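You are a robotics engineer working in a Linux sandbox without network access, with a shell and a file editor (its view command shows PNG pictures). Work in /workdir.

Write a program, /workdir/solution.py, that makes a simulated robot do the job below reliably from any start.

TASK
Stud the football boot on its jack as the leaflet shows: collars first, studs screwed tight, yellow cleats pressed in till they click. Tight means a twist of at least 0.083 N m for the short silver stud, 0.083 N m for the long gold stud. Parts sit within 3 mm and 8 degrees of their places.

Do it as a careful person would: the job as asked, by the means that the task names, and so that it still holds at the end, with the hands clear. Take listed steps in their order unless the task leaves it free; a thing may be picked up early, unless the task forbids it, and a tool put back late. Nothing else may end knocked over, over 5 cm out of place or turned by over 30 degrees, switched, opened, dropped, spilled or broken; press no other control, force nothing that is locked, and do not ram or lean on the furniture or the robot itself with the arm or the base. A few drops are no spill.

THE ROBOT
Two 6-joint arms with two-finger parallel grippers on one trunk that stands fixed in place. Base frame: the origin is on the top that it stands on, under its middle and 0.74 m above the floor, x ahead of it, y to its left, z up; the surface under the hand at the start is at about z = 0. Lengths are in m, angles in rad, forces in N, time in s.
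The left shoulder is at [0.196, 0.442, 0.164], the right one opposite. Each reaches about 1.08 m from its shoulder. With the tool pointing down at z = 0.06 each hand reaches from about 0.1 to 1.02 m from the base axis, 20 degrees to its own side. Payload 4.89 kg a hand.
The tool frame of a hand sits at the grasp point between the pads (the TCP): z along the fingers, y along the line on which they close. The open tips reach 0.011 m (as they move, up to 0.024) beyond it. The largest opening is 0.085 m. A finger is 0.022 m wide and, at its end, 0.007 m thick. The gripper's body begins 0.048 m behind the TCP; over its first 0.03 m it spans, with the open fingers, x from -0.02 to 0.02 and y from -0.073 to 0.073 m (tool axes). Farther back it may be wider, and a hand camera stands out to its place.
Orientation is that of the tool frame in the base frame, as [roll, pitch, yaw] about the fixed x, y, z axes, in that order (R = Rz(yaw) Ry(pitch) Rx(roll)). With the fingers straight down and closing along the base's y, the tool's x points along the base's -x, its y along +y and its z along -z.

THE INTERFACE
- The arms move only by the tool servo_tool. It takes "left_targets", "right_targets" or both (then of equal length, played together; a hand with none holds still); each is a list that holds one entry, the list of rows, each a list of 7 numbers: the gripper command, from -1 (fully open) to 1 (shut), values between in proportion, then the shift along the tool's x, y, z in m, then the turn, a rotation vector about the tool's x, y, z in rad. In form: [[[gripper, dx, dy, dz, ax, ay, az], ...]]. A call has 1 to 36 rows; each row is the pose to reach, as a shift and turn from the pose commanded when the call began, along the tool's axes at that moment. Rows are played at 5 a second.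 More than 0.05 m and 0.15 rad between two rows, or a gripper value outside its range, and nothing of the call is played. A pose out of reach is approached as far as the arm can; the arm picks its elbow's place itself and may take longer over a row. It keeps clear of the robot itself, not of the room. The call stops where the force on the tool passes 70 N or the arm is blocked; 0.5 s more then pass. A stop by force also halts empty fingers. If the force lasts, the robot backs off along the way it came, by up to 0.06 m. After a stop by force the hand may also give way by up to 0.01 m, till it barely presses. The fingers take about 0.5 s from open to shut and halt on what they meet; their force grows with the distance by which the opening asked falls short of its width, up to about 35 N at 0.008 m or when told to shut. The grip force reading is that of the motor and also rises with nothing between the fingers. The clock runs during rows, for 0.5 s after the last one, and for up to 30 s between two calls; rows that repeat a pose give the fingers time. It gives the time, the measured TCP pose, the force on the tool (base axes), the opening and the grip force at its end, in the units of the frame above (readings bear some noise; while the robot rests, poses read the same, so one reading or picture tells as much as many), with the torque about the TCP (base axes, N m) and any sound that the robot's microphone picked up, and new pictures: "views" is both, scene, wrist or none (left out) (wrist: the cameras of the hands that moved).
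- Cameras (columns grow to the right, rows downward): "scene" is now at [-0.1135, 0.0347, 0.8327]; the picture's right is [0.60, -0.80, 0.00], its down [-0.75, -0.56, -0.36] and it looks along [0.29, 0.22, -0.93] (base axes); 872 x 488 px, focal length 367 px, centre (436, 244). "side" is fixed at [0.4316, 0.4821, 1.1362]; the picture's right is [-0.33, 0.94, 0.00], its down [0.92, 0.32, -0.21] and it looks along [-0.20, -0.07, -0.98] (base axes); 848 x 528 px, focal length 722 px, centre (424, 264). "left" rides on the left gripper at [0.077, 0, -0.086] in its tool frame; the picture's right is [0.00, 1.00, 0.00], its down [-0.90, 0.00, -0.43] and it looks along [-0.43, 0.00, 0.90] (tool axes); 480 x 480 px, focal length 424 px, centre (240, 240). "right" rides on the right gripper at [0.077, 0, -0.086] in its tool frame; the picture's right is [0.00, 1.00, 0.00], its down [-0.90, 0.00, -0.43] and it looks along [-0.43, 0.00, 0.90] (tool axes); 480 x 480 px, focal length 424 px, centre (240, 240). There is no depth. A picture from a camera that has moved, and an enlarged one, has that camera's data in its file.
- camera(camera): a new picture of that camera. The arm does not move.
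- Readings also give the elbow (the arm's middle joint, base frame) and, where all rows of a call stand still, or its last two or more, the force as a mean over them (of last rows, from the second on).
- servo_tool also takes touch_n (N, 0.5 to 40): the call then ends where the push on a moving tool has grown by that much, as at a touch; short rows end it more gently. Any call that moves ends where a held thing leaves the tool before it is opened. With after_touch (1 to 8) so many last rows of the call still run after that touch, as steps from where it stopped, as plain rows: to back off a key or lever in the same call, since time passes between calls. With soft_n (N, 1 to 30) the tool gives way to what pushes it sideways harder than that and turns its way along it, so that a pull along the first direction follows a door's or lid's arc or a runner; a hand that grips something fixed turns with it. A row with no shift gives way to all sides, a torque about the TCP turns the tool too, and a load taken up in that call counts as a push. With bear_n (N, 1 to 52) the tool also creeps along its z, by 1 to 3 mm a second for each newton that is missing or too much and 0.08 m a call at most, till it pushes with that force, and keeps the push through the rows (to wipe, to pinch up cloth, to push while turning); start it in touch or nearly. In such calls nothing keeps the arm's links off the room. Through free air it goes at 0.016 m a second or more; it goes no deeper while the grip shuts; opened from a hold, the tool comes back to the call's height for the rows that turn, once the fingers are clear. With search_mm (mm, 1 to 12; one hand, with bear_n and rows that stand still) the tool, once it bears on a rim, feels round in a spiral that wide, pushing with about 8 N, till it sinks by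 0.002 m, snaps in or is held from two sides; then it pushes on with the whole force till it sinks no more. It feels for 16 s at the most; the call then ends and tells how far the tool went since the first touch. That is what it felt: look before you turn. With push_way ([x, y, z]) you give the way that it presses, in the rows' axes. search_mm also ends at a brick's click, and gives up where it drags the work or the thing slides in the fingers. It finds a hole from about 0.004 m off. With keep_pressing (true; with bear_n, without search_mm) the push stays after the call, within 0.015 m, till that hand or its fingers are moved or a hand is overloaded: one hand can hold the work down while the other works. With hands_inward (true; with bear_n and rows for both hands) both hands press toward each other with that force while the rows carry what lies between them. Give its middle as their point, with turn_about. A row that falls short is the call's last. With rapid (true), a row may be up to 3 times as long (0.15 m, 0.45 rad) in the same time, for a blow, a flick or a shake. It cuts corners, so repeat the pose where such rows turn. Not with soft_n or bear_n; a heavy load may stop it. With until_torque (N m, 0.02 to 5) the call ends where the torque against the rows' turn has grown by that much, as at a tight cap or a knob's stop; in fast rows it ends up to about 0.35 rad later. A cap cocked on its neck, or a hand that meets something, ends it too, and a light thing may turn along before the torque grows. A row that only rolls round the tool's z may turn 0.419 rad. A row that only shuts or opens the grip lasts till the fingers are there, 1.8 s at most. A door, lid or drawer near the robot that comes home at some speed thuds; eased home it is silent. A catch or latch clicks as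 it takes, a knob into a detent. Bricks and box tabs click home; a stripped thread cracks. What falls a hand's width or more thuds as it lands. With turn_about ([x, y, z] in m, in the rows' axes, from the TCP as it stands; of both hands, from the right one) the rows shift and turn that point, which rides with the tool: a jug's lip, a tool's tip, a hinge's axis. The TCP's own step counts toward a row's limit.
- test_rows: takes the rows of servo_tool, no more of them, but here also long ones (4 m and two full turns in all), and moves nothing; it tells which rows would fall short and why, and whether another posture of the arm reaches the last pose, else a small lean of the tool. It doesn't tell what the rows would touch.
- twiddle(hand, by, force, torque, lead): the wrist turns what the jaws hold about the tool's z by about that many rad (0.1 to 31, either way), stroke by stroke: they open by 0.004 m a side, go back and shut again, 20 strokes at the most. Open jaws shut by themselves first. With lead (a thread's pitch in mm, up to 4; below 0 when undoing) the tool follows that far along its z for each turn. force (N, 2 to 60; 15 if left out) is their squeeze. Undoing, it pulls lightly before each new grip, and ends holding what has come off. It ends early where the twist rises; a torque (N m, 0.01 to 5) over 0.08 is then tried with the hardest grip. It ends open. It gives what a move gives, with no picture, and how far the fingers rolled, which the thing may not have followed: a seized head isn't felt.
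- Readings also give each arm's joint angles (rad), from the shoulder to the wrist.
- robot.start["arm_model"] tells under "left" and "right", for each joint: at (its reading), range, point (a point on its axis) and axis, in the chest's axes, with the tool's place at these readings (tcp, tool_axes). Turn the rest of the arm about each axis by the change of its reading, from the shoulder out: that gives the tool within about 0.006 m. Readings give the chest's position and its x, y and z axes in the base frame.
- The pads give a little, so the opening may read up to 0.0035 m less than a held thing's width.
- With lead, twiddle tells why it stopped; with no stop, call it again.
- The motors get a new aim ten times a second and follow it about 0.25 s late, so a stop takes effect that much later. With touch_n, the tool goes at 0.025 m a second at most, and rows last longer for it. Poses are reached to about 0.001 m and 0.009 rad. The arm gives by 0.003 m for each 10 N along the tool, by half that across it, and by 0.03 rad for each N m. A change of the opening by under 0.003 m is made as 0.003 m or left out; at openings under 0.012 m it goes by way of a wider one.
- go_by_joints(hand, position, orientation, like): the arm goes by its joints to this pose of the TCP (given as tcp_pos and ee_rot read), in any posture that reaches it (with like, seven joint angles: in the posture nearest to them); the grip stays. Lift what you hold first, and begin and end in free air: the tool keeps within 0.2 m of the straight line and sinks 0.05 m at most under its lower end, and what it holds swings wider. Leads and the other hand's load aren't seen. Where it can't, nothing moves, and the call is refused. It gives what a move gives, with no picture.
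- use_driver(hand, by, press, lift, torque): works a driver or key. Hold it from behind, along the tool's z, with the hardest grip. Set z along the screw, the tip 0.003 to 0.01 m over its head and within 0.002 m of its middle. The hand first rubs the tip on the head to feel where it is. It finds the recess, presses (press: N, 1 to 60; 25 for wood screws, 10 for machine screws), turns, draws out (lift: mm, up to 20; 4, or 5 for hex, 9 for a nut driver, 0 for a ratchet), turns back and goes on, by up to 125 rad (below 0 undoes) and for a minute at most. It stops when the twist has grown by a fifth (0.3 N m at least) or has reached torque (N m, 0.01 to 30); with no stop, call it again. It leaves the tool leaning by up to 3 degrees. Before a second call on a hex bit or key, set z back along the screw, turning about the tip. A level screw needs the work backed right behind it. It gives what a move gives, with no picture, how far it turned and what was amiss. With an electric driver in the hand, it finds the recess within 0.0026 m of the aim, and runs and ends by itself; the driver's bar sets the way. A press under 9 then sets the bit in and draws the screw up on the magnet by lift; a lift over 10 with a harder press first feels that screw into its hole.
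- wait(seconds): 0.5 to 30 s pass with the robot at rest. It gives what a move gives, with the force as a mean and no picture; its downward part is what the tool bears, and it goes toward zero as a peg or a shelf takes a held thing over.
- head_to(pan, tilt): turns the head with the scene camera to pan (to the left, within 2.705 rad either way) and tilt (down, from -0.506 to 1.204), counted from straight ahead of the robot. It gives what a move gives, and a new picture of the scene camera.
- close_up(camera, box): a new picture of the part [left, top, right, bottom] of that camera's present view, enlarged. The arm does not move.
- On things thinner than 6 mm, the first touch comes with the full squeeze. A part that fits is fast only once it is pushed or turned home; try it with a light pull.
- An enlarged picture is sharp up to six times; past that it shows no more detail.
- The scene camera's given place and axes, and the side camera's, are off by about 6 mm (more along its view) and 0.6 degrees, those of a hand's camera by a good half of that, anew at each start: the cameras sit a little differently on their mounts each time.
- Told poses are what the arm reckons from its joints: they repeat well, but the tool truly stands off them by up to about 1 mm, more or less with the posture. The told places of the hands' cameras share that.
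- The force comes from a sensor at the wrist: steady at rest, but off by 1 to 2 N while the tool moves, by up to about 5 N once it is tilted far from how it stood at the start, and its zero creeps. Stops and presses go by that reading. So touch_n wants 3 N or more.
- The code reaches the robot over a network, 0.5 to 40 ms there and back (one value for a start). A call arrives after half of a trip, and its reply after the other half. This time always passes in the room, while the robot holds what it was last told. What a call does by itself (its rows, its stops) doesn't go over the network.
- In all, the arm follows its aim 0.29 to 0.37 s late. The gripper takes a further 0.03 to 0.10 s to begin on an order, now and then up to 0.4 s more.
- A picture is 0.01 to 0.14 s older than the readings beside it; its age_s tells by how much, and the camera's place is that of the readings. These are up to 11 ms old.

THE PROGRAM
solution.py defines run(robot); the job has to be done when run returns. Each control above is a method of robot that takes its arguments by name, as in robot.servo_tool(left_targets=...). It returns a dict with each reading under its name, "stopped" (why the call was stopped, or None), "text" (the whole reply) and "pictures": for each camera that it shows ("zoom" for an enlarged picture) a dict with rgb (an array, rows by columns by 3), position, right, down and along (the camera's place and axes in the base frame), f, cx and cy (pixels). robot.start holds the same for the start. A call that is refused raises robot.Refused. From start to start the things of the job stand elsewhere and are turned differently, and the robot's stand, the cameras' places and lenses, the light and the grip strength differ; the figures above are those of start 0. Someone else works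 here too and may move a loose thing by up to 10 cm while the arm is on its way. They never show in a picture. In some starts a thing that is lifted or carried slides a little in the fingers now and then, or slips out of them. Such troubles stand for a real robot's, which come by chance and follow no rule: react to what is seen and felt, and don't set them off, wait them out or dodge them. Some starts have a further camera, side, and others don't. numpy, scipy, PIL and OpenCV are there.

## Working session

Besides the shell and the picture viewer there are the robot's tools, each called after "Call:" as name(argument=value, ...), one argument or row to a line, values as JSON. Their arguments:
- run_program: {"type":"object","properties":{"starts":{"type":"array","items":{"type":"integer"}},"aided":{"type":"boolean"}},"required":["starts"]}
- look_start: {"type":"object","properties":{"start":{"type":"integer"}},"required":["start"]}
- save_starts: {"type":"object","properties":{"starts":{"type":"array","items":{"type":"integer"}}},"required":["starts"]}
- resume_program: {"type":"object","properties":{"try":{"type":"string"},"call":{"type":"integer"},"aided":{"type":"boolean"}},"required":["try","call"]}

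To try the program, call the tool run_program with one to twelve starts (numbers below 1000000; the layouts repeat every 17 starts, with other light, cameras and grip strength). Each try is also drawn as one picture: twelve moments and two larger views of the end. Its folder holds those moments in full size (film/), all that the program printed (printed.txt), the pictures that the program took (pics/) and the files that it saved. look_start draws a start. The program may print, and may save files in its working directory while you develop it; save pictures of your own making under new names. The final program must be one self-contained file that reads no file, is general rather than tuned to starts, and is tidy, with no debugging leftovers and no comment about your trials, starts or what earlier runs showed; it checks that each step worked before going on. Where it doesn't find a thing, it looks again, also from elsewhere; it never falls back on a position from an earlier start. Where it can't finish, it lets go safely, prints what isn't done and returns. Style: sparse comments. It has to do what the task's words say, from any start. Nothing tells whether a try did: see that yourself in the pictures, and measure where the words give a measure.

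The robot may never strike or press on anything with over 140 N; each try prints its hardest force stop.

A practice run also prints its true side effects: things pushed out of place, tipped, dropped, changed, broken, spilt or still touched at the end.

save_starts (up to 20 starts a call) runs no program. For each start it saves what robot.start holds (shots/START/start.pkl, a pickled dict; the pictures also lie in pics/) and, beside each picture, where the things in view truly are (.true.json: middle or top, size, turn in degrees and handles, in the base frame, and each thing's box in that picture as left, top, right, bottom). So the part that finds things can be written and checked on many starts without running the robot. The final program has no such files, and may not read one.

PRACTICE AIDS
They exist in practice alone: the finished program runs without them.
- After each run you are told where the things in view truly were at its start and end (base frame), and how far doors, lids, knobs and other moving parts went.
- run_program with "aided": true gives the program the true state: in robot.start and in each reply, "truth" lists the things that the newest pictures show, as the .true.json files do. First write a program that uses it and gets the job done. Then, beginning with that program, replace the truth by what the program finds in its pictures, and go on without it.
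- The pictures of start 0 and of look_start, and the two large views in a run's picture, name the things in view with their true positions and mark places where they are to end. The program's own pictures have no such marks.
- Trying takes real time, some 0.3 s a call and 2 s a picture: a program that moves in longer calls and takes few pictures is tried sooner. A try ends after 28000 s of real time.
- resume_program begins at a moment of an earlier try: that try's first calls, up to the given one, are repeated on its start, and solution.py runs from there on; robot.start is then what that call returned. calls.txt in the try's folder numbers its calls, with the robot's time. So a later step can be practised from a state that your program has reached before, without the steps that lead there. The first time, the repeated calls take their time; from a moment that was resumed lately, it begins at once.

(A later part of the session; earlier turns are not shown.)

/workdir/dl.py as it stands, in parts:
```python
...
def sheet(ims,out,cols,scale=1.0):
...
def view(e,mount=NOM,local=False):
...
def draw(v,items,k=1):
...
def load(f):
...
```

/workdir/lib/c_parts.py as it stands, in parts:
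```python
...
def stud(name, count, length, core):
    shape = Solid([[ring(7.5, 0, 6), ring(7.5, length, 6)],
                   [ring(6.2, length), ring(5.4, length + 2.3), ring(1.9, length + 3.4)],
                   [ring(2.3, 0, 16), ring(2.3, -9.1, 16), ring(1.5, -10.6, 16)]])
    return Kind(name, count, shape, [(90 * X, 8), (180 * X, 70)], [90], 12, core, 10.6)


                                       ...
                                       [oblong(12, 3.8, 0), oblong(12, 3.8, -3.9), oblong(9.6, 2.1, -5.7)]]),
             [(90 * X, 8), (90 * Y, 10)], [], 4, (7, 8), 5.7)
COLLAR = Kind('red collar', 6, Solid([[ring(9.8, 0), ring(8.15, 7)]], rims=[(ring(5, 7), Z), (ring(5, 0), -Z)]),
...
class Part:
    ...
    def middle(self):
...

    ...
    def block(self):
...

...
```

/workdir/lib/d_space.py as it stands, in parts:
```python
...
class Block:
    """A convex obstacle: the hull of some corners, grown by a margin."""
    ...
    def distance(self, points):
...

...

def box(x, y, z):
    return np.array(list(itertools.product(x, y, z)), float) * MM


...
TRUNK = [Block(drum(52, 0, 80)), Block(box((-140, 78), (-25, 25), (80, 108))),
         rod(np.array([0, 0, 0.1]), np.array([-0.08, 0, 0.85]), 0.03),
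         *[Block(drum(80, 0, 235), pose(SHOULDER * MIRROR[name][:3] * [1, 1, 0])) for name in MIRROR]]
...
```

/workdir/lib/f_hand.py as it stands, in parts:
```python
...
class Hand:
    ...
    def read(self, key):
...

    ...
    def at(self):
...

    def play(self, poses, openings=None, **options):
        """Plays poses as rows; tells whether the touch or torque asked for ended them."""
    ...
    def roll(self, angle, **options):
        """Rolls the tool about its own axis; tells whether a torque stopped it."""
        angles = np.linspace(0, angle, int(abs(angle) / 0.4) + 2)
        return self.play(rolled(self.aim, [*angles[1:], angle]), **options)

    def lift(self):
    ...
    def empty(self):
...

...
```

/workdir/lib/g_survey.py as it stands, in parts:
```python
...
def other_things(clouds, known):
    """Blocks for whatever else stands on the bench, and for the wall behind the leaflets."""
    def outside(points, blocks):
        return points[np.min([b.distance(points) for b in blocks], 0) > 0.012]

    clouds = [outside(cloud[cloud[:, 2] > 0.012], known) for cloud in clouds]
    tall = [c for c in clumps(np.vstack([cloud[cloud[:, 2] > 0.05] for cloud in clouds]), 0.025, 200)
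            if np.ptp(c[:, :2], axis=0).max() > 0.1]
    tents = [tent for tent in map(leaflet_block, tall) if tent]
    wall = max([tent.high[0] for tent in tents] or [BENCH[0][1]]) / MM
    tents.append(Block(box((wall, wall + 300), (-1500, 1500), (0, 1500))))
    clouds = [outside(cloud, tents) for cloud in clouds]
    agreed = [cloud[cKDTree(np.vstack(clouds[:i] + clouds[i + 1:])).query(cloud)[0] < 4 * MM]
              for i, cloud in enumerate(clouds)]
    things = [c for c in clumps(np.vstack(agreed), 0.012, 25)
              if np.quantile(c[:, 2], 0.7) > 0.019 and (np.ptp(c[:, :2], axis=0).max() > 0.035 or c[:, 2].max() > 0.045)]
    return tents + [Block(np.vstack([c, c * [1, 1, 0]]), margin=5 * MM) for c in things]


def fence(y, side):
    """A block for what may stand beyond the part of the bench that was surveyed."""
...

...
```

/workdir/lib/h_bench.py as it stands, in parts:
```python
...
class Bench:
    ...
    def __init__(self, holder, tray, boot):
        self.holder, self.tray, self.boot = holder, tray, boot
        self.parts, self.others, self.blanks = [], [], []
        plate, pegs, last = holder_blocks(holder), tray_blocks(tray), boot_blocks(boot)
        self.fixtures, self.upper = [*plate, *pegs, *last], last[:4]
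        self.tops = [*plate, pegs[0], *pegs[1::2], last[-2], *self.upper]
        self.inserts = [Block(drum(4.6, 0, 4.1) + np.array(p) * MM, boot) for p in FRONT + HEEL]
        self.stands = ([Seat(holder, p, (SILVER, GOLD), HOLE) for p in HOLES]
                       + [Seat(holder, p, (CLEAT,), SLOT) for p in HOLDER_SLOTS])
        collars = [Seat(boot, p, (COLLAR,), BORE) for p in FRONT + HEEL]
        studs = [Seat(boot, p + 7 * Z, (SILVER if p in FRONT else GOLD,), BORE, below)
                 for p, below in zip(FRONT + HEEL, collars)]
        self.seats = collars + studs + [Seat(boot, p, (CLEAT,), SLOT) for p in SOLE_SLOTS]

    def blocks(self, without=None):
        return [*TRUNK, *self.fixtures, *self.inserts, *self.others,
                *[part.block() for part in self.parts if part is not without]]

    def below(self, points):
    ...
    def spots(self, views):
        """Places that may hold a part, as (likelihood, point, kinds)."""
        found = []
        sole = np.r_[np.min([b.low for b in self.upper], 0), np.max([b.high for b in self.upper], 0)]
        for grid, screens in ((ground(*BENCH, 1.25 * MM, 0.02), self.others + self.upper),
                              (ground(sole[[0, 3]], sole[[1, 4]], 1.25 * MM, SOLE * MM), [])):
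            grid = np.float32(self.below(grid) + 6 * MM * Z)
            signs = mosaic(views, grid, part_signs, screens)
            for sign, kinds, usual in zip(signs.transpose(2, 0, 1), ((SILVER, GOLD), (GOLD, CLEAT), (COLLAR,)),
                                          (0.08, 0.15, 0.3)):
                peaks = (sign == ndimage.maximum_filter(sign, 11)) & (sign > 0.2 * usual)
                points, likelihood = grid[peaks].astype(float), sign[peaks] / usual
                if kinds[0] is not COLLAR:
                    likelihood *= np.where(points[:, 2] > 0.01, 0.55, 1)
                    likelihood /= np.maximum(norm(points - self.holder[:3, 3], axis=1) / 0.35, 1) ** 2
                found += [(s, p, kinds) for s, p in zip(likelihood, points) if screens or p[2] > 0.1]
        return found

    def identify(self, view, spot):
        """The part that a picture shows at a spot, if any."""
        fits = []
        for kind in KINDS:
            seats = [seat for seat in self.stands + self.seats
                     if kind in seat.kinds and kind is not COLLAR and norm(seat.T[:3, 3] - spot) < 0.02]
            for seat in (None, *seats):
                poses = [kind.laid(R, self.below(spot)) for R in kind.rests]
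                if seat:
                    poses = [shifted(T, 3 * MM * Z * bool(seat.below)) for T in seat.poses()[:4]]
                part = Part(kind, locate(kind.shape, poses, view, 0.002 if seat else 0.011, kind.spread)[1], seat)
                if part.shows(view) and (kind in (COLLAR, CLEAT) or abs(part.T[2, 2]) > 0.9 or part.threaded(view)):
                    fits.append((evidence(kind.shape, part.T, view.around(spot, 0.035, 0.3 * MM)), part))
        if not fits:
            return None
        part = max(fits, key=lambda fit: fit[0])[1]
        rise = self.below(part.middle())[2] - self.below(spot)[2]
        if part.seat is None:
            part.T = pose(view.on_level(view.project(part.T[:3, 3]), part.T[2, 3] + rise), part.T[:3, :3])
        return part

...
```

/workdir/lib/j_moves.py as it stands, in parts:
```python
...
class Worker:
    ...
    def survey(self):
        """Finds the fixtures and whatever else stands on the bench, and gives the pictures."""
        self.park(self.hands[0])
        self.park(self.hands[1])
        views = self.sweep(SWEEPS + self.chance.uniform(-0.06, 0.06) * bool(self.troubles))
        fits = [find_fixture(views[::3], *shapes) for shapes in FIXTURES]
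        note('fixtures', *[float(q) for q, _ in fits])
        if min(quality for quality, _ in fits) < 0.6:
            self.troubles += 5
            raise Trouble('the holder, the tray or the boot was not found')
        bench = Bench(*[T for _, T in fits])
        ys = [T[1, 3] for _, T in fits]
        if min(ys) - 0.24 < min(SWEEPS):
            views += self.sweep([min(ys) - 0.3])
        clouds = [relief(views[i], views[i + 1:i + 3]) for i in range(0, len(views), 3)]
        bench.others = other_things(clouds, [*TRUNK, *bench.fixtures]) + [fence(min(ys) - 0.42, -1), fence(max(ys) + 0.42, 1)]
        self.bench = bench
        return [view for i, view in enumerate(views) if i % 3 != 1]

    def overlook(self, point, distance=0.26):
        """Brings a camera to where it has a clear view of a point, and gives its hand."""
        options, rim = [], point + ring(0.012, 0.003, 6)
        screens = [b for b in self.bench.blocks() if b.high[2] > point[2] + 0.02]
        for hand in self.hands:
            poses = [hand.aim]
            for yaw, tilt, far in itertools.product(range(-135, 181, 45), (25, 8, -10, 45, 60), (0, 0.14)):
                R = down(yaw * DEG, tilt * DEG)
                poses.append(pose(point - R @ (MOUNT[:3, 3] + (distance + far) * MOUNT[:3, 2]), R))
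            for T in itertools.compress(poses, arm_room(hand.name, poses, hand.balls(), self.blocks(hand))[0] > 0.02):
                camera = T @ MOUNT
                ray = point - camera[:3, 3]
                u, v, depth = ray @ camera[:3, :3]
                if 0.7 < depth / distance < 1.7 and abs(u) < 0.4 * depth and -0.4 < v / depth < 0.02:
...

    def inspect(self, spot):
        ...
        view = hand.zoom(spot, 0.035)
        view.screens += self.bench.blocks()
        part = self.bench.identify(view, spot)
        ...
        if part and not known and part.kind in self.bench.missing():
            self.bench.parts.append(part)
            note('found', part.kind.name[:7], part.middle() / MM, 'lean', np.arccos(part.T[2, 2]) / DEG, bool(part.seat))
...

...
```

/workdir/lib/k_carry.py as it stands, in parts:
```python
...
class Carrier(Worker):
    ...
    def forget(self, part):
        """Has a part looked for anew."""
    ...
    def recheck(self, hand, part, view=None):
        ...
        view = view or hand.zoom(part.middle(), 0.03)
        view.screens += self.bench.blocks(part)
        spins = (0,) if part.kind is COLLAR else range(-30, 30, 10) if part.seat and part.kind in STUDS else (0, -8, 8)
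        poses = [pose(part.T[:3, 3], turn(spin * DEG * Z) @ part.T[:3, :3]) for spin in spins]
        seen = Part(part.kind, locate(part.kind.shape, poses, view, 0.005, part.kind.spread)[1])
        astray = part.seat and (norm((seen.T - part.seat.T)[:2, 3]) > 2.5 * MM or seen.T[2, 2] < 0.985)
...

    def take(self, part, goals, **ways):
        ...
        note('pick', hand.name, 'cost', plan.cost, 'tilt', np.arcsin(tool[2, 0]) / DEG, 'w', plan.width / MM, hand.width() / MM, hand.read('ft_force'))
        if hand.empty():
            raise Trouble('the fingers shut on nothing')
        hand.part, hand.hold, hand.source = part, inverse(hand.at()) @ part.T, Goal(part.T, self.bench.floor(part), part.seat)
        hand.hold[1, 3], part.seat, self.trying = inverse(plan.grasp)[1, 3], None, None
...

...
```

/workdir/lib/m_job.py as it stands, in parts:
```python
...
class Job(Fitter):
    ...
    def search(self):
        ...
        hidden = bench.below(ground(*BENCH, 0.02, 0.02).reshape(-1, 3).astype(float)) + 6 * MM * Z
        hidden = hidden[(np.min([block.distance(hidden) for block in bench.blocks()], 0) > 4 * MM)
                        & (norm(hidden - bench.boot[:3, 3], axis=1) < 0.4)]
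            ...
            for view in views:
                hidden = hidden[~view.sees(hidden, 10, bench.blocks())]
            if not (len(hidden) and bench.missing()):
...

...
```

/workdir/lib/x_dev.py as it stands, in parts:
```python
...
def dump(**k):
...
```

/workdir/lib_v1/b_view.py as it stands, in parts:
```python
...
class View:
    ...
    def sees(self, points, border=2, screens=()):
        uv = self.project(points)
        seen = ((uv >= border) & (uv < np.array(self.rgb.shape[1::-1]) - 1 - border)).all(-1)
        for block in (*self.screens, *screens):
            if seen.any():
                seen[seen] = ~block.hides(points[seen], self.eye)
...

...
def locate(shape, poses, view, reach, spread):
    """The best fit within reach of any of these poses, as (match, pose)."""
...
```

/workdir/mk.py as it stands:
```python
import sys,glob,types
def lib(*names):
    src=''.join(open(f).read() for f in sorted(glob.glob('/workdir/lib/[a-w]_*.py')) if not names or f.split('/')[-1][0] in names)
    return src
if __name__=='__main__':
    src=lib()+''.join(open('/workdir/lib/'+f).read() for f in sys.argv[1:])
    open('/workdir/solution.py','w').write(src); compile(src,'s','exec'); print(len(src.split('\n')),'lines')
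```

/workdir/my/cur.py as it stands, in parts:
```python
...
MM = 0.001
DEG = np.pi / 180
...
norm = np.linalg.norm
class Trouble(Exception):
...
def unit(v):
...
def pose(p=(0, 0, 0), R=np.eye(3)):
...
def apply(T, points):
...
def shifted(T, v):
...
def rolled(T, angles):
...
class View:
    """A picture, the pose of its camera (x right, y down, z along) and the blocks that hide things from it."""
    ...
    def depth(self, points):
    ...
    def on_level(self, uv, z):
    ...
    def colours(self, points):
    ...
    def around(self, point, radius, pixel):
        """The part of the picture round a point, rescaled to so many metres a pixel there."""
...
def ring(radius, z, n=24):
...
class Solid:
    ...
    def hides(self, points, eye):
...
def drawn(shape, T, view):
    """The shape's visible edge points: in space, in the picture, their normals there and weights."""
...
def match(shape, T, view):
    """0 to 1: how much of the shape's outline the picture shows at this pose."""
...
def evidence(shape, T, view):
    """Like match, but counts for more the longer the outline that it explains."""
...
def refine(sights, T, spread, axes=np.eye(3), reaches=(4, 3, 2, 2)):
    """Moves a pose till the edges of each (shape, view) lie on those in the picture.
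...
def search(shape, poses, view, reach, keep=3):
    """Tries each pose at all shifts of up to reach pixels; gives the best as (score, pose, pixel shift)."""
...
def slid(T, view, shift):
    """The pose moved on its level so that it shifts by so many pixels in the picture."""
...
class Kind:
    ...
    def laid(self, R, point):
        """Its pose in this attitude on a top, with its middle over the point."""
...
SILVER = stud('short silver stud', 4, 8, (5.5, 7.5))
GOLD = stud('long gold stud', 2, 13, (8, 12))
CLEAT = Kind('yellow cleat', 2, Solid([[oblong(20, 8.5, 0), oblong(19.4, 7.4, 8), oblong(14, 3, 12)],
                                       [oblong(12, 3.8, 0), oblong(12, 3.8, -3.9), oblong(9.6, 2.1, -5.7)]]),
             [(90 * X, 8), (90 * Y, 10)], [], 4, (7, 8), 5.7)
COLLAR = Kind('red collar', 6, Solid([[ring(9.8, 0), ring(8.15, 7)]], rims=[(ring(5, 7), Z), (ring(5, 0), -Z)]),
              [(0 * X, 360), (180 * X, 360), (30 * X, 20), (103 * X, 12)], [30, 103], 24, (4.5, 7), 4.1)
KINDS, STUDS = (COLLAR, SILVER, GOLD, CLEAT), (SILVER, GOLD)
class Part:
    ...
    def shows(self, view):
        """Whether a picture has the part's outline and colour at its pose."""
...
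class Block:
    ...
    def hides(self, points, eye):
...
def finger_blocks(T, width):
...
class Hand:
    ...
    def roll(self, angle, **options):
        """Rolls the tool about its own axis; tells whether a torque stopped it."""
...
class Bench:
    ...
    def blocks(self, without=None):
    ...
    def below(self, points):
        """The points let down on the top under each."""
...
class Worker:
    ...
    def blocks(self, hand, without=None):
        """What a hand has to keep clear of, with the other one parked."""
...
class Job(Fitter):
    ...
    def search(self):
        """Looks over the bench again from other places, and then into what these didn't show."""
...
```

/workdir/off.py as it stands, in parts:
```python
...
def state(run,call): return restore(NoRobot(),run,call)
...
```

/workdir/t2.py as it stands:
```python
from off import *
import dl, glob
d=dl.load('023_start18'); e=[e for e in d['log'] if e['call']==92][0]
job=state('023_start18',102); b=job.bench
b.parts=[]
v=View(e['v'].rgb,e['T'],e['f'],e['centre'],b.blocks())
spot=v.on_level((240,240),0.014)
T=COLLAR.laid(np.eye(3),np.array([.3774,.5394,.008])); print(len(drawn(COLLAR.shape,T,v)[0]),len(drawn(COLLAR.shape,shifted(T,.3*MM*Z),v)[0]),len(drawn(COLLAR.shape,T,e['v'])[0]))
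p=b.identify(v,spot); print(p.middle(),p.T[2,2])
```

```bash
cd /workdir; cat >> t2.py <<'E'
for scr in ([],b.blocks()):
  v=View(e['v'].rgb,e['T'],e['f'],e['centre'],scr)
  poses=[COLLAR.laid(R,b.below(spot)) for R in COLLAR.rests]
  near=v.around(poses[0][:3,3],0.035,0.3*MM)
  for sc,T,sh in search(COLLAR.shape,poses,near,int(.011/(.3*MM)),50)[:5]:
    F=refine([(COLLAR.shape,near)],slid(T,near,sh),COLLAR.spread,reaches=(3,2,6,4,3,2))
    print(round(sc,1),len(drawn(COLLAR.shape,T,near)[0]),round(np.arccos(T[2,2])/DEG),'->',round(np.arccos(F[2,2])/DEG),round(match(COLLAR.shape,F,near),2),round(evidence(COLLAR.shape,F,near),1),len(drawn(COLLAR.shape,F,near)[0]),(apply(F,COLLAR.middle)/MM).round(1))
print([ (i,k.hides(apply(F,COLLAR.shape.points),v.eye).sum()) for i,k in enumerate(b.blocks()) if k.hides(apply(F,COLLAR.shape.points),v.eye).sum()])
E
python3 t2.py
```

```text
203 203 208
[0.3773 0.5361 0.0158] 0.8340419379745497
126.3 208 0 -> 2 0.93 103.6 208 [377.4 539.4  11.5]
114.5 216 30 -> 34 0.8 80.4 216 [377.4 536.1  15.8]
111.6 216 30 -> 34 0.79 79.0 216 [378.4 536.3  15.8]
94.7 212 30 -> 34 0.78 74.3 208 [377.2 536.2  15.8]
93.4 212 30 -> 34 0.78 73.8 208 [378.6 536.4  15.8]
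126.3 208 0 -> 3 0.93 77.2 159 [377.4 539.5  11.5]
114.5 216 30 -> 34 0.8 79.6 214 [377.4 536.1  15.8]
111.6 216 30 -> 34 0.79 75.9 209 [378.4 536.2  15.8]
94.7 212 30 -> 34 0.78 74.2 208 [377.2 536.2  15.8]
93.4 212 30 -> 34 0.78 73.3 207 [378.6 536.4  15.8]
[(6, np.int64(17))]
```

```bash
cd /workdir; python3 - <<'E'
def sub(p,a,b,n=1):
    s=open('lib/'+p).read(); assert s.count(a)>=1,(p,a); open('lib/'+p,'w').write(s.replace(a,b))
sub('b_view.py',"""        seen = ((uv >= border) & (uv < np.array(self.rgb.shape[1::-1]) - 1 - border)).all(-1)
""","""        seen = ((uv >= border) & (uv < np.array(self.rgb.shape[1::-1]) - 1 - border)).all(-1)
        points = points + 2 * MM * unit(self.eye - points)
""")
sub('c_parts.py',"[(90 * X, 8), (180 * X, 70)]","[(90 * X, 8), (0 * X, 70), (180 * X, 70)]")
sub('c_parts.py',"[(90 * X, 8), (90 * Y, 10)], [], 4","[(90 * X, 8), (90 * Y, 10), (0 * X, 16), (180 * X, 16)], [90], 4")
sub('d_space.py',"""def box(x, y, z):""","""class Heap(Block):
    \"\"\"An obstacle from some points down to the bench.\"\"\"

    def __init__(self, points, margin):
        super().__init__(np.vstack([points, points * [1, 1, 0]]), margin=margin)
        self.points = points


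def box(x, y, z):""")
sub('g_survey.py',"""    \"\"\"Blocks for whatever else stands on the bench, and for the wall behind the leaflets.\"\"\"""",
"""    \"\"\"Blocks for whatever else stands on the bench and for the wall, and low skirts that may take in a part.\"\"\"""")
sub('g_survey.py',"""    return tents + [Block(np.vstack([c, c * [1, 1, 0]]), margin=5 * MM) for c in things]
""","""    cores = [c[c[:, 2] > 0.025] for c in things]
    return tents + [Heap(c, 5 * MM) for c in cores if len(c) > 8], [Heap(c, 2 * MM) for c in things]
""")
sub('j_moves.py',"""        bench.others = other_things(clouds, [*TRUNK, *bench.fixtures]) + [fence(min(ys) - 0.42, -1), fence(max(ys) + 0.42, 1)]
""","""        bench.others, bench.skirts = other_things(clouds, [*TRUNK, *bench.fixtures])
        bench.others += [fence(min(ys) - 0.42, -1), fence(max(ys) + 0.42, 1)]
""")
sub('h_bench.py',"self.parts, self.others, self.blanks = [], [], []","self.parts, self.others, self.skirts, self.blanks = [], [], [], []")
sub('h_bench.py',"""    def blocks(self, without=None):
        return [*TRUNK, *self.fixtures, *self.inserts, *self.others,
                *[part.block() for part in self.parts if part is not without]]
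""","""    def screens(self, without=None):
        return [*TRUNK, *self.fixtures, *self.inserts, *self.others,
                *[part.block() for part in self.parts if part is not without]]

    def blocks(self, without=None):
        return self.screens(without) + self.skirts

    def add(self, part):
        self.parts.append(part)
        rest = [skirt.points[norm((skirt.points - part.middle())[:, :2], axis=1) > 0.02] for skirt in self.skirts]
        self.skirts = [Heap(points, 2 * MM) for points in rest if len(points) > 8]
""")
sub('h_bench.py',"""                if kinds[0] is not COLLAR:
""","""                for skirt in self.skirts:
                    likelihood[skirt.distance(points) < -0.015] *= 0.3
                if kinds[0] is not COLLAR:
""")
sub('h_bench.py',"fits.append((evidence(kind.shape, part.T, view.around(spot, 0.035, 0.3 * MM)), part))",
"fits.append((evidence(kind.shape, part.T, view.around(spot, 0.035, 0.3 * MM)) * (1.2 if seat else 1), part))")
sub('j_moves.py',"screens = [b for b in self.bench.blocks() if b.high[2] > point[2] + 0.02]","screens = [b for b in self.bench.screens() if b.high[2] > point[2] + 0.02]")
sub('j_moves.py',"view.screens += self.bench.blocks()","view.screens += self.bench.screens()")
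sub('j_moves.py',"self.bench.parts.append(part)","self.bench.add(part)")
sub('k_carry.py',"view.screens += self.bench.blocks(part)","view.screens += self.bench.screens(part)")
sub('m_job.py',"for block in bench.blocks()], 0) > 4 * MM","for block in bench.screens()], 0) > 4 * MM")
sub('m_job.py',"view.sees(hidden, 10, bench.blocks())","view.sees(hidden, 10, bench.screens())")
sub('k_carry.py',"""        seen = Part(part.kind, locate(""","""        if part.kind is COLLAR and not part.seat:
            poses.append(COLLAR.laid(np.eye(3), self.bench.below(part.middle())))
        seen = Part(part.kind, locate(""")
sub('k_carry.py',"""        if hand.empty():
            raise Trouble('the fingers shut on nothing')""","""        if hand.empty():
            self.forget(part)
            raise Trouble('the fingers shut on nothing')""")
sub('f_hand.py',"""        return self.play(rolled(self.aim, [*angles[1:], angle]), **options)
""","""        stopped = self.play(rolled(self.aim, [*angles[1:], angle]), **options)
        if stopped:
            self.play([self.aim] * 4)
            self.aim = self.at()
        return stopped
""")
E
cat id5.py
```

```text
from off import *
import dl
from multiprocessing import Pool
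NAME={'short silver stud':SILVER,'long gold stud':GOLD,'yellow cleat':CLEAT,'red stud collar':COLLAR}
def blk(dct):
    b=Block.__new__(Block); b.__dict__.update(dct); return b
def work(run):
    import glob
    c0=min(int(f.split('_')[-1][:-4]) for f in glob.glob(f'runs/{run}/state_*.pkl'))
    b=state(run,c0).bench; d=dl.load(run); out=[]
    for s in b.seats: s.mark=BORE
    for e in d['log']:
        if e['box'] is None or not e['screens'] or len(e['screens'])<20: continue
        v=View(e['v'].rgb,e['T'],e['f'],e['centre'],[blk(x) for x in e['screens']])
        uv=np.array(v.rgb.shape[1::-1])/2
        spot=v.on_level(uv,.006); lv=b.below(spot+.015*Z)[2]; spot=v.on_level(uv,lv+.006)
        if v.depth(spot)<.185 or e['tool'][2,3]>.19 and v.depth(spot)>.3 and b.below(v.on_level(uv,.124))[2]>.1: continue
        tr=[x for x in e['truth'] or [] if x['name'] in NAME and norm(np.array(x['centre'])-spot)<.013]
        v.screens=[k for k in v.screens if (k.high-k.low).max()>.03 or k.high[2]<.022 and k.low[2]<.001 and (k.high-k.low)[2]>.015]
        del cur.STAT[:]
        p=b.identify(v,spot)
        if p: p.shows(v)
        good=(not tr and not p) or (tr and p and p.kind is NAME[tr[0]['name']] and norm(p.middle()-tr[0]['centre'])<.004)
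        out.append((run,e['call'],bool(good),tr and (tr[0]['name'][:7],tr[0]['tilt']),p and cur.STAT[-1],[s for s in cur.STAT if tr and s[0]==NAME[tr[0]['name']].name[:7]]))
    return out
if __name__=='__main__':
    R=sum(Pool(2).map(work,sys.argv[1:]),[]); pickle.dump(R,open('my/id5.pkl','wb'))
    f=lambda s:s and (s[0],s[1],*[round(float(x),2) for x in s[2:]])
    for r in R:
        if not r[2]: print(r[:4],f(r[4]),[f(s) for s in r[5]])
    print(len(R),sum(r[2] for r in R))
    for k in ('short s','long go','yellow ','red col'):
        a=np.array([r[4][2:] for r in R if r[2] and r[4] and r[4][0]==k]); print(k,len(a),'min',a.min(0).round(2),'q10',np.quantile(a,.1,axis=0).round(2),'max',a.max(0).round(2))
```

```bash
cd /workdir; sed -i 's/likelihood\[skirt.distance(points) < -0.015\] \*= 0.3/likelihood[skirt.distance(points) < 0] *= 0.6/' lib/h_bench.py
cat > id6.py <<'E'
from off import *
import dl, glob
from multiprocessing import Pool
NAME={'short silver stud':SILVER,'long gold stud':GOLD,'yellow cleat':CLEAT,'red stud collar':COLLAR}
def blk(dct):
    b=Block.__new__(Block); b.__dict__.update(dct); return b
def work(run):
    c0=sorted(int(f.split('_')[-1][:-4]) for f in glob.glob(f'runs/{run}/state_*.pkl'))[1]
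    b=state(run,c0).bench; d=dl.load(run); out=[]; b.parts=[]; b.skirts=[]
    fixed=[*TRUNK,*b.fixtures,*b.inserts,*[k for k in b.others if k.high[2]>.06]]
    for e in d['log']:
        if e['box'] is None or not e['screens'] or len(e['screens'])<20: continue
        v=View(e['v'].rgb,e['T'],e['f'],e['centre'],finger_blocks(e['tool'],e['opening'])+fixed)
        uv=np.array(v.rgb.shape[1::-1])/2
        spot=v.on_level(uv,.124)
        if b.below(spot)[2]<.1:
            spot=v.on_level(uv,.006); lv=b.below(spot+.015*Z)[2]; spot=v.on_level(uv,lv+.006)
        if v.depth(spot)<.185: continue
        tr=[x for x in e['truth'] or [] if x['name'] in NAME and norm(np.array(x['centre'])-spot)<.016]
        p=b.identify(v,spot)
        if p: p.shows(v)
        good=(not tr and not p) or (tr and p and any(p.kind is NAME[t['name']] and norm(p.middle()-t['centre'])<.0045 for t in tr))
        out.append((run,e['call'],bool(good),tr and (tr[0]['name'][:7],tr[0]['tilt'],tr[0]['centre']),p and (p.kind.name[:7],round(np.arccos(p.T[2,2])/DEG),bool(p.seat),*p.stat),(spot/MM).round()))
    return out
if __name__=='__main__':
    R=sum(Pool(2).map(work,sys.argv[1:]),[]); pickle.dump(R,open('my/id6.pkl','wb'))
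    f=lambda s:s and (*s[:3],*[round(float(x),2) for x in s[3:]])
    for r in R:
        if not r[2] or r[4] and r[4][0]!='red col' and r[4][1]!=90 and not r[4][2]: print(r[:4],f(r[4]),r[5])
    print(len(R),sum(r[2] for r in R))
    for k in ('short s','long go','yellow ','red col'):
        a=np.array([r[4][3:] for r in R if r[2] and r[4] and r[4][0]==k]); print(k,len(a),'min',a.min(0).round(2),'q10',np.quantile(a,.1,axis=0).round(2),'max',a.max(0).round(2))
E
time python3 id6.py 023_start{17,18,19,20,21,22}
```

```text
Still running in the background as job /tmp/bash_jobs.1000/fe1d64fe377e (pid 7539).
```

```bash
cd /workdir; J=/tmp/bash_jobs.1000/fe1d64fe377e; cat $J/rc $J/stdout $J/stderr 2>&1 | cut -c1-220; ps aux | grep id6 | head
```

```text
0
('023_start17', 897, False, ('red stu', 0, [0.371, 0.284, 0.122])) None [358. 284. 124.]
('023_start18', 65, False, []) ('short s', 0, False, 0.64, 0.11, 0.01, 0.08, 1.0) [ 377. -322.    6.]
('023_start18', 68, False, []) ('short s', 0, False, 0.57, 0.11, -0.0, 0.06, 1.0) [ 275. -229.    6.]
('023_start18', 119, False, []) ('yellow ', 0, False, 0.73, 0.15, 0.12, 0.57, 0.73) [336. 100.   6.]
('023_start18', 1174, False, ('red stu', 0, [0.422, 0.334, 0.122])) None [410. 336. 124.]
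('023_start19', 66, False, []) ('short s', 0, False, 0.62, 0.1, 0.02, 0.07, 1.0) [ 332. -334.    6.]
('023_start19', 68, False, []) ('short s', 0, False, 0.6, 0.1, 0.02, 0.06, 1.0) [ 224. -230.    6.]
('023_start19', 79, False, []) ('short s', 0, False, 0.73, 0.1, -0.02, 0.05, 1.0) [318. 235.  17.]
('023_start19', 1083, False, ('red stu', 0, [0.372, 0.334, 0.122])) None [356. 335. 124.]
('023_start20', 98, False, []) ('short s', 0, False, 0.78, 0.11, 0.02, 0.06, 1.0) [318. -25.  17.]
('023_start20', 106, False, []) ('short s', 0, False, 0.74, 0.12, 0.02, 0.03, 1.0) [384. 111.  17.]
('023_start20', 108, False, []) ('short s', 0, False, 0.86, 0.1, 0.0, 0.01, 1.0) [319. 108.  17.]
('023_start20', 110, False, []) ('short s', 0, False, 0.72, 0.1, 0.02, 0.06, 1.0) [393. -15.  17.]
('023_start20', 138, False, []) ('short s', 0, False, 0.53, 0.1, -0.02, 0.01, 1.0) [ 425. -166.   22.]
('023_start20', 306, True, ('short s', 0, [0.279, -0.218, 0.027])) ('short s', 0, False, 0.9, 0.14, 0.01, 0.02, 1.0) [ 279. -219.   22.]
('023_start20', 313, True, ('short s', 0, [0.279, -0.218, 0.027])) ('short s', 0, False, 0.9, 0.15, 0.01, 0.02, 1.0) [ 280. -217.   22.]
('023_start20', 545, False, []) ('short s', 0, False, 0.58, 0.09, 0.04, 0.06, 1.0) [ 225. -481.    6.]
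('023_start20', 549, False, []) ('long go', 90, False, 0.88, 0.34, 0.16, 0.59, 1.0) [ 334. -371.    6.]
('023_start20', 561, False, []) ('short s', 0, False, 0.82, 0.1, 0.01, 0.04, 1.0) [390. 109.  17.]
('023_start20', 581, False, ('red stu', 0, [0.339, 0.084, 0.122])) None [351.  77. 124.]
('023_start20', 599, True, ('short s', 0, [0.279, -0.218, 0.027])) ('short s', 0, False, 0.86, 0.16, 0.0, 0.03, 1.0) [ 271. -227.   22.]
('023_start20', 613, False, []) ('short s', 0, False, 0.77, 0.12, 0.03, 0.06, 1.0) [316. -15.  17.]
('023_start20', 654, False, []) ('short s', 0, False, 0.75, 0.12, 0.02, 0.07, 1.0) [319. -15.  17.]
('023_start20', 713, False, ('red stu', 0, [0.339, 0.084, 0.122])) None [352.  77. 124.]
('023_start20', 819, False, []) ('long go', 0, False, 0.74, 0.12, 0.13, 0.24, 1.0) [341. 186.  22.]
('023_start20', 890, False, []) ('short s', 0, False, 0.72, 0.1, 0.02, 0.05, 1.0) [398. -14.  17.]
('023_start20', 892, False, []) ('short s', 0, False, 0.69, 0.1, 0.02, 0.06, 1.0) [398. -27.  17.]
('023_start20', 913, False, []) ('long go', 0, False, 0.69, 0.15, 0.12, 0.23, 1.0) [293. 188.  14.]
('023_start20', 986, False, []) ('short s', 0, False, 0.81, 0.09, 0.01, 0.0, 1.0) [390.  97.  17.]
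('023_start20', 994, False, []) ('short s', 0, False, 0.54, 0.1, 0.03, 0.05, 1.0) [ 247. -580.    6.]
('023_start20', 1010, False, []) ('short s', 0, False, 0.78, 0.13, 0.02, 0.06, 1.0) [318. -13.  17.]
('023_start20', 1029, False, ('red stu', 0, [0.339, 0.084, 0.122])) None [326.  78. 124.]
('023_start20', 1051, False, []) ('long go', 0, False, 0.75, 0.13, 0.12, 0.24, 1.0) [285. 178.  14.]
('023_start20', 1065, False, []) ('long go', 0, False, 0.75, 0.13, 0.13, 0.24, 1.0) [341. 186.  22.]
('023_start21', 955, False, ('red stu', 0, [0.388, 0.134, 0.122])) None [401. 134. 124.]
('023_start22', 68, False, []) ('short s', 0, False, 0.55, 0.1, 0.04, 0.1, 1.0) [ 223. -181.    6.]
('023_start22', 78, False, []) ('short s', 0, False, 0.8, 0.1, 0.0, 0.04, 1.0) [390. 409.  17.]
('023_start22', 91, False, []) ('short s', 0, False, 0.76, 0.12, 0.02, 0.1, 1.0) [319. 279.  17.]
('023_start22', 930, False, ('red stu', 0, [0.372, 0.384, 0.122])) None [358. 385. 124.]
416 380
short s 46 min [ 0.58  0.14 -0.03  0.01  1.  ] q10 [ 0.62  0.19 -0.03  0.02  1.  ] max [0.91 0.34 0.02 0.1  1.  ]
long go 21 min [ 0.83  0.29 -0.01  0.46  1.  ] q10 [0.85 0.31 0.01 0.52 1.  ] max [0.89 0.37 0.15 0.66 1.  ]
yellow  24 min [0.78 0.32 0.   0.34 1.  ] q10 [0.83 0.34 0.   0.38 1.  ] max [0.91 0.4  0.11 1.02 1.  ]
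red col 46 min [0.75 0.11 0.38 0.19 0.96] q10 [0.83 0.17 0.4  0.21 1.  ] max [0.94 0.33 0.88 0.52 1.  ]

real	13m46.711s
user	26m14.016s
sys	0m8.589s
agent     7772  0.0  0.0   4320  2640 ?        S    11:13   0:00 grep id6
```

```bash
cd /workdir; cat > id7.py <<'E'
from off import *
import dl, glob
R=pickle.load(open('my/id6.pkl','rb'))
NAME={'short s':SILVER,'long go':GOLD,'yellow ':CLEAT}
ims=[]
for run in sorted({r[0] for r in R}):
    c0=sorted(int(f.split('_')[-1][:-4]) for f in glob.glob(f'runs/{run}/state_*.pkl'))[1]
    b=state(run,c0).bench; d=dl.load(run); b.parts=[]; b.skirts=[]
    fixed=[*TRUNK,*b.fixtures,*b.inserts]
    def stat(kind,T,v):
        near=v.around(apply(T,kind.middle),0.02,0.3*MM); m=match(kind.shape,T,near)
        return round(m,2), round(m-np.mean([match(kind.shape,shifted(T,s),near) for s in ring(1.5*MM,0,5)]),2), round(m-match(kind.shape,rolled(T,[30*DEG])[0],near),2)
    for r in R:
        if r[0]!=run or not r[4] or r[4][0]=='red col' or r[4][1]==90 or r[4][2]: continue
        e=[e for e in d['log'] if e['call']==r[1]][0]; kind=NAME[r[4][0]]
        v=View(e['v'].rgb,e['T'],e['f'],e['centre'],finger_blocks(e['tool'],e['opening'])+fixed); spot=r[5]*MM
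        T=locate(kind.shape,[kind.laid(A,b.below(spot)) for A in kind.rests if A[2,2]>.9],v,.011,kind.spread)[1]
        print(run,r[1],r[2],kind.name[:7],stat(kind,T,v))
        im=dl.draw(v.around(apply(T,kind.middle),.018,.2*MM),[]); cv2.putText(im,str(r[1]),(5,20),0,.6,(255,255,0),2); ims.append(im)
    # real standing studs
    out=[]
    for e in d['log']:
        if e['box'] is None: continue
        v=View(e['v'].rgb,e['T'],e['f'],e['centre'],finger_blocks(e['tool'],e['opening'])+fixed)
        for t in e['truth'] or []:
            k=NAME.get(t['name'][:7]); c=np.array(t['centre'])
            if k in STUDS and t['tilt']==0 and .01<c[2]<.021 and v.sees((c+[0,0,.008])[None],90)[0] and len(out)<14 and v.depth(c)>.1:
                T=locate(k.shape,rolled(pose([*c[:2],.016]),np.arange(0,60,10)*DEG),v,.003,k.spread)[1]; out.append((k.name[0],int(v.depth(c)*100),*map(float,stat(k,T,v))))
    print('REAL',out)
dl.sheet(ims,'a.png',8,1)
E
time python3 id7.py 2>&1 | sed 's/np.float[0-9]*//g' | cut -c1-520
```

```text
REAL [('l', 18, 0.8, 0.26, 0.12), ('l', 22, 0.81, 0.22, 0.14), ('s', 18, 0.71, 0.22, 0.1), ('s', 18, 0.69, 0.21, 0.09), ('l', 18, 0.86, 0.29, 0.13), ('s', 18, 0.7, 0.22, 0.06), ('s', 18, 0.7, 0.24, 0.08), ('s', 17, 0.81, 0.19, 0.12), ('s', 18, 0.76, 0.21, 0.11), ('s', 17, 0.75, 0.18, 0.11), ('s', 17, 0.75, 0.18, 0.1), ('l', 17, 0.85, 0.24, 0.11), ('l', 17, 0.83, 0.28, 0.12)]
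023_start18 65 False short s ((0.63), (0.11), (0.02))
023_start18 68 False short s ((0.57), (0.11), (0.03))
023_start18 119 False yellow  ((0.73), (0.14), (0.1))
REAL [('l', 17, 0.81, 0.25, 0.14), ('s', 17, 0.7, 0.22, 0.08), ('s', 17, 0.7, 0.23, 0.09), ('s', 17, 0.71, 0.24, 0.11), ('s', 22, 0.73, 0.22, 0.1), ('s', 23, 0.72, 0.22, 0.1), ('l', 17, 0.85, 0.29, 0.13), ('s', 17, 0.71, 0.2, 0.06), ('s', 17, 0.76, 0.18, 0.1), ('s', 16, 0.75, 0.21, 0.12), ('s', 16, 0.75, 0.23, 0.15), ('s', 16, 0.76, 0.2, 0.11), ('l', 16, 0.86, 0.27, 0.15), ('l', 16, 0.86, 0.26, 0.14)]
023_start19 66 False short s ((0.62), (0.1), (0.05))
023_start19 68 False short s ((0.6), (0.1), (0.01))
023_start19 79 False short s ((0.72), (0.1), (-0.01))
REAL [('l', 17, 0.82, 0.25, 0.11), ('s', 17, 0.71, 0.24, 0.13), ('l', 17, 0.86, 0.28, 0.14), ('s', 17, 0.7, 0.24, 0.1), ('s', 22, 0.74, 0.25, 0.13), ('s', 17, 0.71, 0.23, 0.1), ('s', 18, 0.71, 0.23, 0.07), ('s', 17, 0.68, 0.24, 0.11), ('s', 17, 0.71, 0.24, 0.11), ('s', 17, 0.76, 0.2, 0.08), ('s', 17, 0.74, 0.24, 0.14), ('l', 17, 0.85, 0.28, 0.15), ('l', 17, 0.86, 0.29, 0.14)]
023_start20 98 False short s ((0.78), (0.11), (0.01))
023_start20 106 False short s ((0.74), (0.12), (0.01))
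023_start20 108 False short s ((0.86), (0.1), (0.02))
023_start20 110 False short s ((0.72), (0.1), (0.02))
023_start20 138 False short s ((0.53), (0.09), (0.02))
023_start20 306 True short s ((0.9), (0.14), (0.04))
023_start20 313 True short s ((0.9), (0.15), (0.04))
023_start20 545 False short s ((0.57), (0.08), (-0.0))
023_start20 561 False short s ((0.8), (0.08), (0.02))
023_start20 599 True short s ((0.86), (0.16), (0.08))
023_start20 613 False short s ((0.77), (0.13), (0.01))
023_start20 654 False short s ((0.74), (0.12), (-0.0))
023_start20 819 False long go ((0.74), (0.12), (0.0))
023_start20 890 False short s ((0.7), (0.07), (0.0))
023_start20 892 False short s ((0.69), (0.1), (0.01))
023_start20 913 False long go ((0.68), (0.14), (-0.0))
023_start20 986 False short s ((0.82), (0.12), (0.01))
023_start20 994 False short s ((0.55), (0.1), (0.01))
023_start20 1010 False short s ((0.78), (0.14), (0.01))
023_start20 1051 False long go ((0.74), (0.13), (-0.0))
023_start20 1065 False long go ((0.75), (0.13), (0.0))
REAL [('s', 18, 0.74, 0.23, 0.07), ('s', 25, 0.64, 0.1, 0.07), ('s', 17, 0.7, 0.19, 0.05), ('s', 18, 0.71, 0.21, 0.08), ('l', 17, 0.85, 0.29, 0.14), ('s', 26, 0.91, 0.16, 0.06)]
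REAL [('s', 17, 0.7, 0.23, 0.09), ('s', 18, 0.69, 0.2, 0.04), ('s', 24, 0.51, 0.09, 0.11), ('s', 18, 0.69, 0.22, 0.07), ('l', 17, 0.83, 0.27, 0.12), ('s', 22, 0.67, 0.2, 0.1), ('s', 18, 0.7, 0.23, 0.09), ('s', 22, 0.7, 0.22, 0.13), ('l', 17, 0.85, 0.26, 0.13), ('s', 32, 0.66, 0.1, 0.03), ('s', 17, 0.79, 0.26, 0.12), ('s', 17, 0.73, 0.2, 0.09), ('s', 17, 0.72, 0.21, 0.11), ('s', 17, 0.75, 0.23, 0.13)]
023_start22 68 False short s ((0.55), (0.11), (0.01))
023_start22 78 False short s ((0.79), (0.1), (0.01))
023_start22 91 False short s ((0.76), (0.12), (0.02))
REAL [('l', 17, 0.86, 0.28, 0.13), ('l', 17, 0.85, 0.27, 0.13), ('s', 17, 0.67, 0.21, 0.05), ('s', 17, 0.7, 0.22, 0.07), ('s', 17, 0.7, 0.25, 0.09), ('l', 21, 0.82, 0.22, 0.15), ('l', 24, 0.45, 0.08, 0.12), ('s', 17, 0.69, 0.2, 0.07), ('s', 17, 0.74, 0.22, 0.1), ('s', 17, 0.74, 0.22, 0.11), ('s', 17, 0.7, 0.24, 0.13), ('s', 17, 0.78, 0.23, 0.11), ('l', 17, 0.84, 0.29, 0.14), ('l', 17, 0.83, 0.29, 0.12)]
real	0m27.957s
user	0m30.849s
sys	0m0.877s
```

View /workdir/my/a.png

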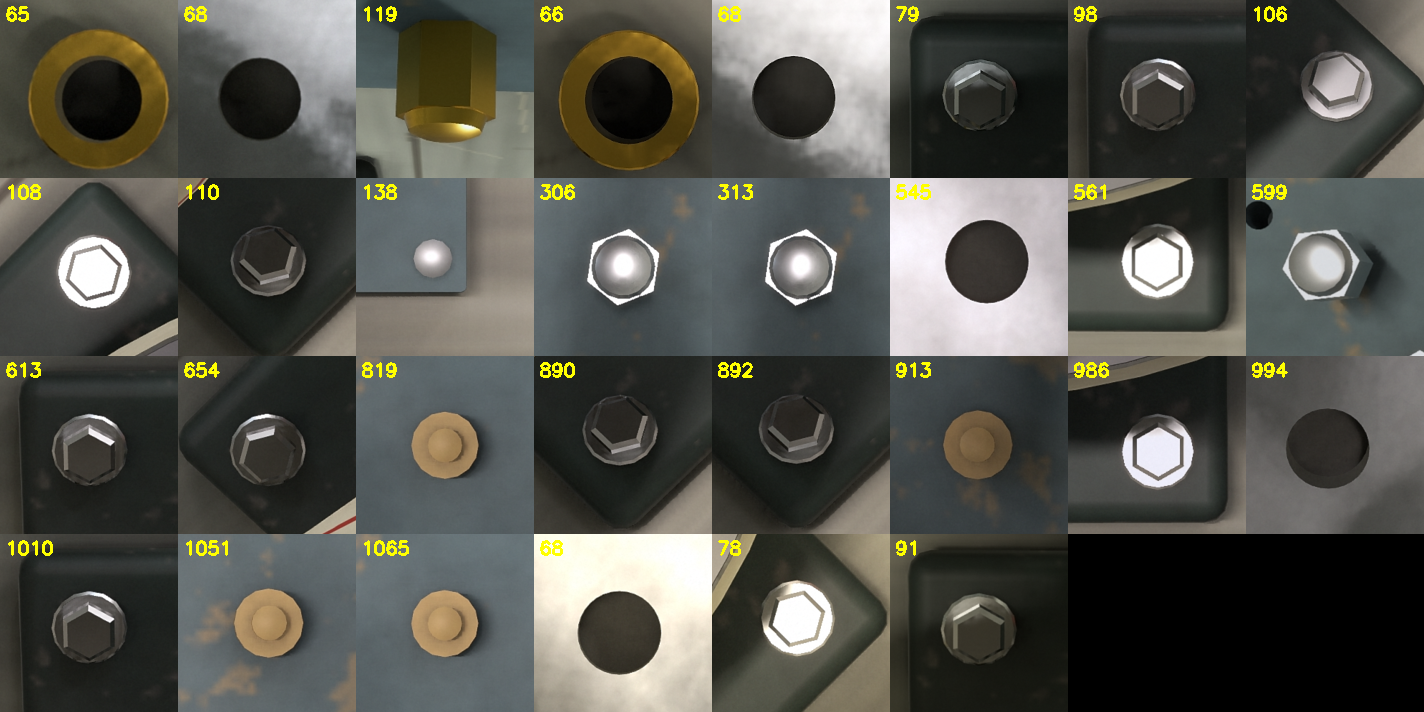

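```bash
cd /workdir; python3 - <<'E'
s=open('id7.py').read()
a=s.index("        near=v.around(apply(T,kind.middle),0.02"); b=s.index("    for r in R:\n")
s=s[:a]+"""        top=8 if kind is SILVER else 13
        g=np.log(v.colours(apply(T,ring(6.9,top,72)*MM))+20).mean(1).reshape(6,12)
        corner=g[:,[11,0,1]].mean(1); flat=g[:,5:8].mean(1); dd=corner-(flat+np.roll(flat,1))/2
        return round(float(abs(np.median(dd))),2), round(float(np.median(abs(dd))),2), round(float(np.sort(abs(dd))[1]),2)
"""+s[b:]
s=s.replace("dl.sheet(ims,'a.png',8,1)","")
open('id8.py','w').write(s)
E
python3 id8.py 2>&1 | sed 's/np.float[0-9]*//g' | cut -c1-520
```

```text
REAL [('l', 18, 0.11, 0.13, 0.08), ('l', 22, 0.16, 0.16, 0.02), ('s', 18, 0.27, 0.27, 0.14), ('s', 18, 0.35, 0.35, 0.25), ('l', 18, 0.05, 0.11, 0.05), ('s', 18, 0.36, 0.36, 0.13), ('s', 18, 0.42, 0.42, 0.11), ('s', 17, 0.9, 0.9, 0.81), ('s', 18, 0.64, 0.64, 0.61), ('s', 17, 0.56, 0.56, 0.54), ('s', 17, 0.85, 0.85, 0.75), ('l', 17, 0.65, 0.65, 0.52), ('l', 17, 0.07, 0.07, 0.02)]
023_start18 65 False short s (0.09, 0.12, 0.02)
023_start18 68 False short s (0.13, 0.13, 0.03)
023_start18 119 False yellow  (0.18, 0.18, 0.04)
REAL [('l', 17, 0.05, 0.12, 0.08), ('s', 17, 0.26, 0.26, 0.18), ('s', 17, 0.34, 0.34, 0.1), ('s', 17, 0.26, 0.26, 0.07), ('s', 22, 0.3, 0.3, 0.09), ('s', 23, 0.26, 0.26, 0.07), ('l', 17, 0.12, 0.12, 0.09), ('s', 17, 0.36, 0.36, 0.14), ('s', 17, 1.06, 1.06, 0.86), ('s', 16, 0.55, 0.55, 0.53), ('s', 16, 0.49, 0.49, 0.46), ('s', 16, 0.72, 0.72, 0.67), ('l', 16, 0.18, 0.18, 0.13), ('l', 16, 0.23, 0.23, 0.14)]
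023_start19 66 False short s (0.02, 0.07, 0.01)
023_start19 68 False short s (0.02, 0.41, 0.03)
023_start19 79 False short s (0.01, 0.15, 0.07)
REAL [('l', 17, 0.13, 0.18, 0.14), ('s', 17, 0.27, 0.27, 0.08), ('l', 17, 0.04, 0.18, 0.08), ('s', 17, 0.12, 0.12, 0.09), ('s', 22, 0.31, 0.31, 0.18), ('s', 17, 0.47, 0.47, 0.2), ('s', 18, 0.31, 0.31, 0.11), ('s', 17, 0.2, 0.2, 0.06), ('s', 17, 0.34, 0.34, 0.18), ('s', 17, 0.83, 0.83, 0.72), ('s', 17, 0.58, 0.58, 0.36), ('l', 17, 0.17, 0.17, 0.04), ('l', 17, 0.01, 0.19, 0.08)]
023_start20 98 False short s (0.01, 0.12, 0.02)
023_start20 106 False short s (0.1, 0.11, 0.05)
023_start20 108 False short s (0.09, 0.13, 0.01)
023_start20 110 False short s (0.07, 0.12, 0.07)
023_start20 138 False short s (0.03, 0.03, 0.0)
023_start20 306 True short s (1.01, 1.01, 0.95)
023_start20 313 True short s (1.07, 1.07, 1.02)
023_start20 545 False short s (0.01, 0.48, 0.01)
023_start20 561 False short s (0.03, 0.24, 0.04)
023_start20 599 True short s (0.83, 0.83, 0.74)
023_start20 613 False short s (0.04, 0.06, 0.02)
023_start20 654 False short s (0.04, 0.09, 0.05)
023_start20 819 False long go (0.0, 0.14, 0.01)
023_start20 890 False short s (0.07, 0.13, 0.01)
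023_start20 892 False short s (0.06, 0.09, 0.08)
023_start20 913 False long go (0.02, 0.04, 0.01)
023_start20 986 False short s (0.0, 0.26, 0.01)
023_start20 994 False short s (0.03, 0.22, 0.03)
023_start20 1010 False short s (0.18, 0.18, 0.11)
023_start20 1051 False long go (0.06, 0.1, 0.07)
023_start20 1065 False long go (0.0, 0.11, 0.0)
REAL [('s', 18, 0.42, 0.42, 0.34), ('s', 25, 0.26, 0.26, 0.11), ('s', 17, 0.39, 0.39, 0.27), ('s', 18, 0.42, 0.42, 0.13), ('l', 17, 0.06, 0.19, 0.1), ('s', 26, 1.06, 1.06, 0.98)]
REAL [('s', 17, 0.27, 0.27, 0.01), ('s', 18, 0.09, 0.09, 0.02), ('s', 24, 0.01, 0.14, 0.06), ('s', 18, 0.27, 0.27, 0.11), ('l', 17, 0.05, 0.08, 0.04), ('s', 22, 0.21, 0.21, 0.05), ('s', 18, 0.19, 0.19, 0.07), ('s', 22, 0.01, 0.28, 0.02), ('l', 17, 0.11, 0.22, 0.05), ('s', 32, 0.41, 0.46, 0.38), ('s', 17, 0.7, 0.7, 0.65), ('s', 17, 0.57, 0.57, 0.51), ('s', 17, 0.52, 0.52, 0.49), ('s', 17, 0.63, 0.63, 0.6)]
023_start22 68 False short s (0.04, 0.5, 0.08)
023_start22 78 False short s (0.02, 0.06, 0.02)
023_start22 91 False short s (0.03, 0.18, 0.06)
REAL [('l', 17, 0.03, 0.13, 0.04), ('l', 17, 0.07, 0.16, 0.08), ('s', 17, 0.19, 0.19, 0.07), ('s', 17, 0.36, 0.36, 0.14), ('s', 17, 0.25, 0.25, 0.14), ('l', 21, 0.07, 0.13, 0.07), ('l', 24, 0.02, 0.12, 0.04), ('s', 17, 0.32, 0.32, 0.03), ('s', 17, 0.53, 0.53, 0.49), ('s', 17, 0.34, 0.34, 0.32), ('s', 17, 0.21, 0.21, 0.15), ('s', 17, 0.66, 0.66, 0.57), ('l', 17, 0.02, 0.11, 0.03), ('l', 17, 0.46, 0.46, 0.35)]
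```

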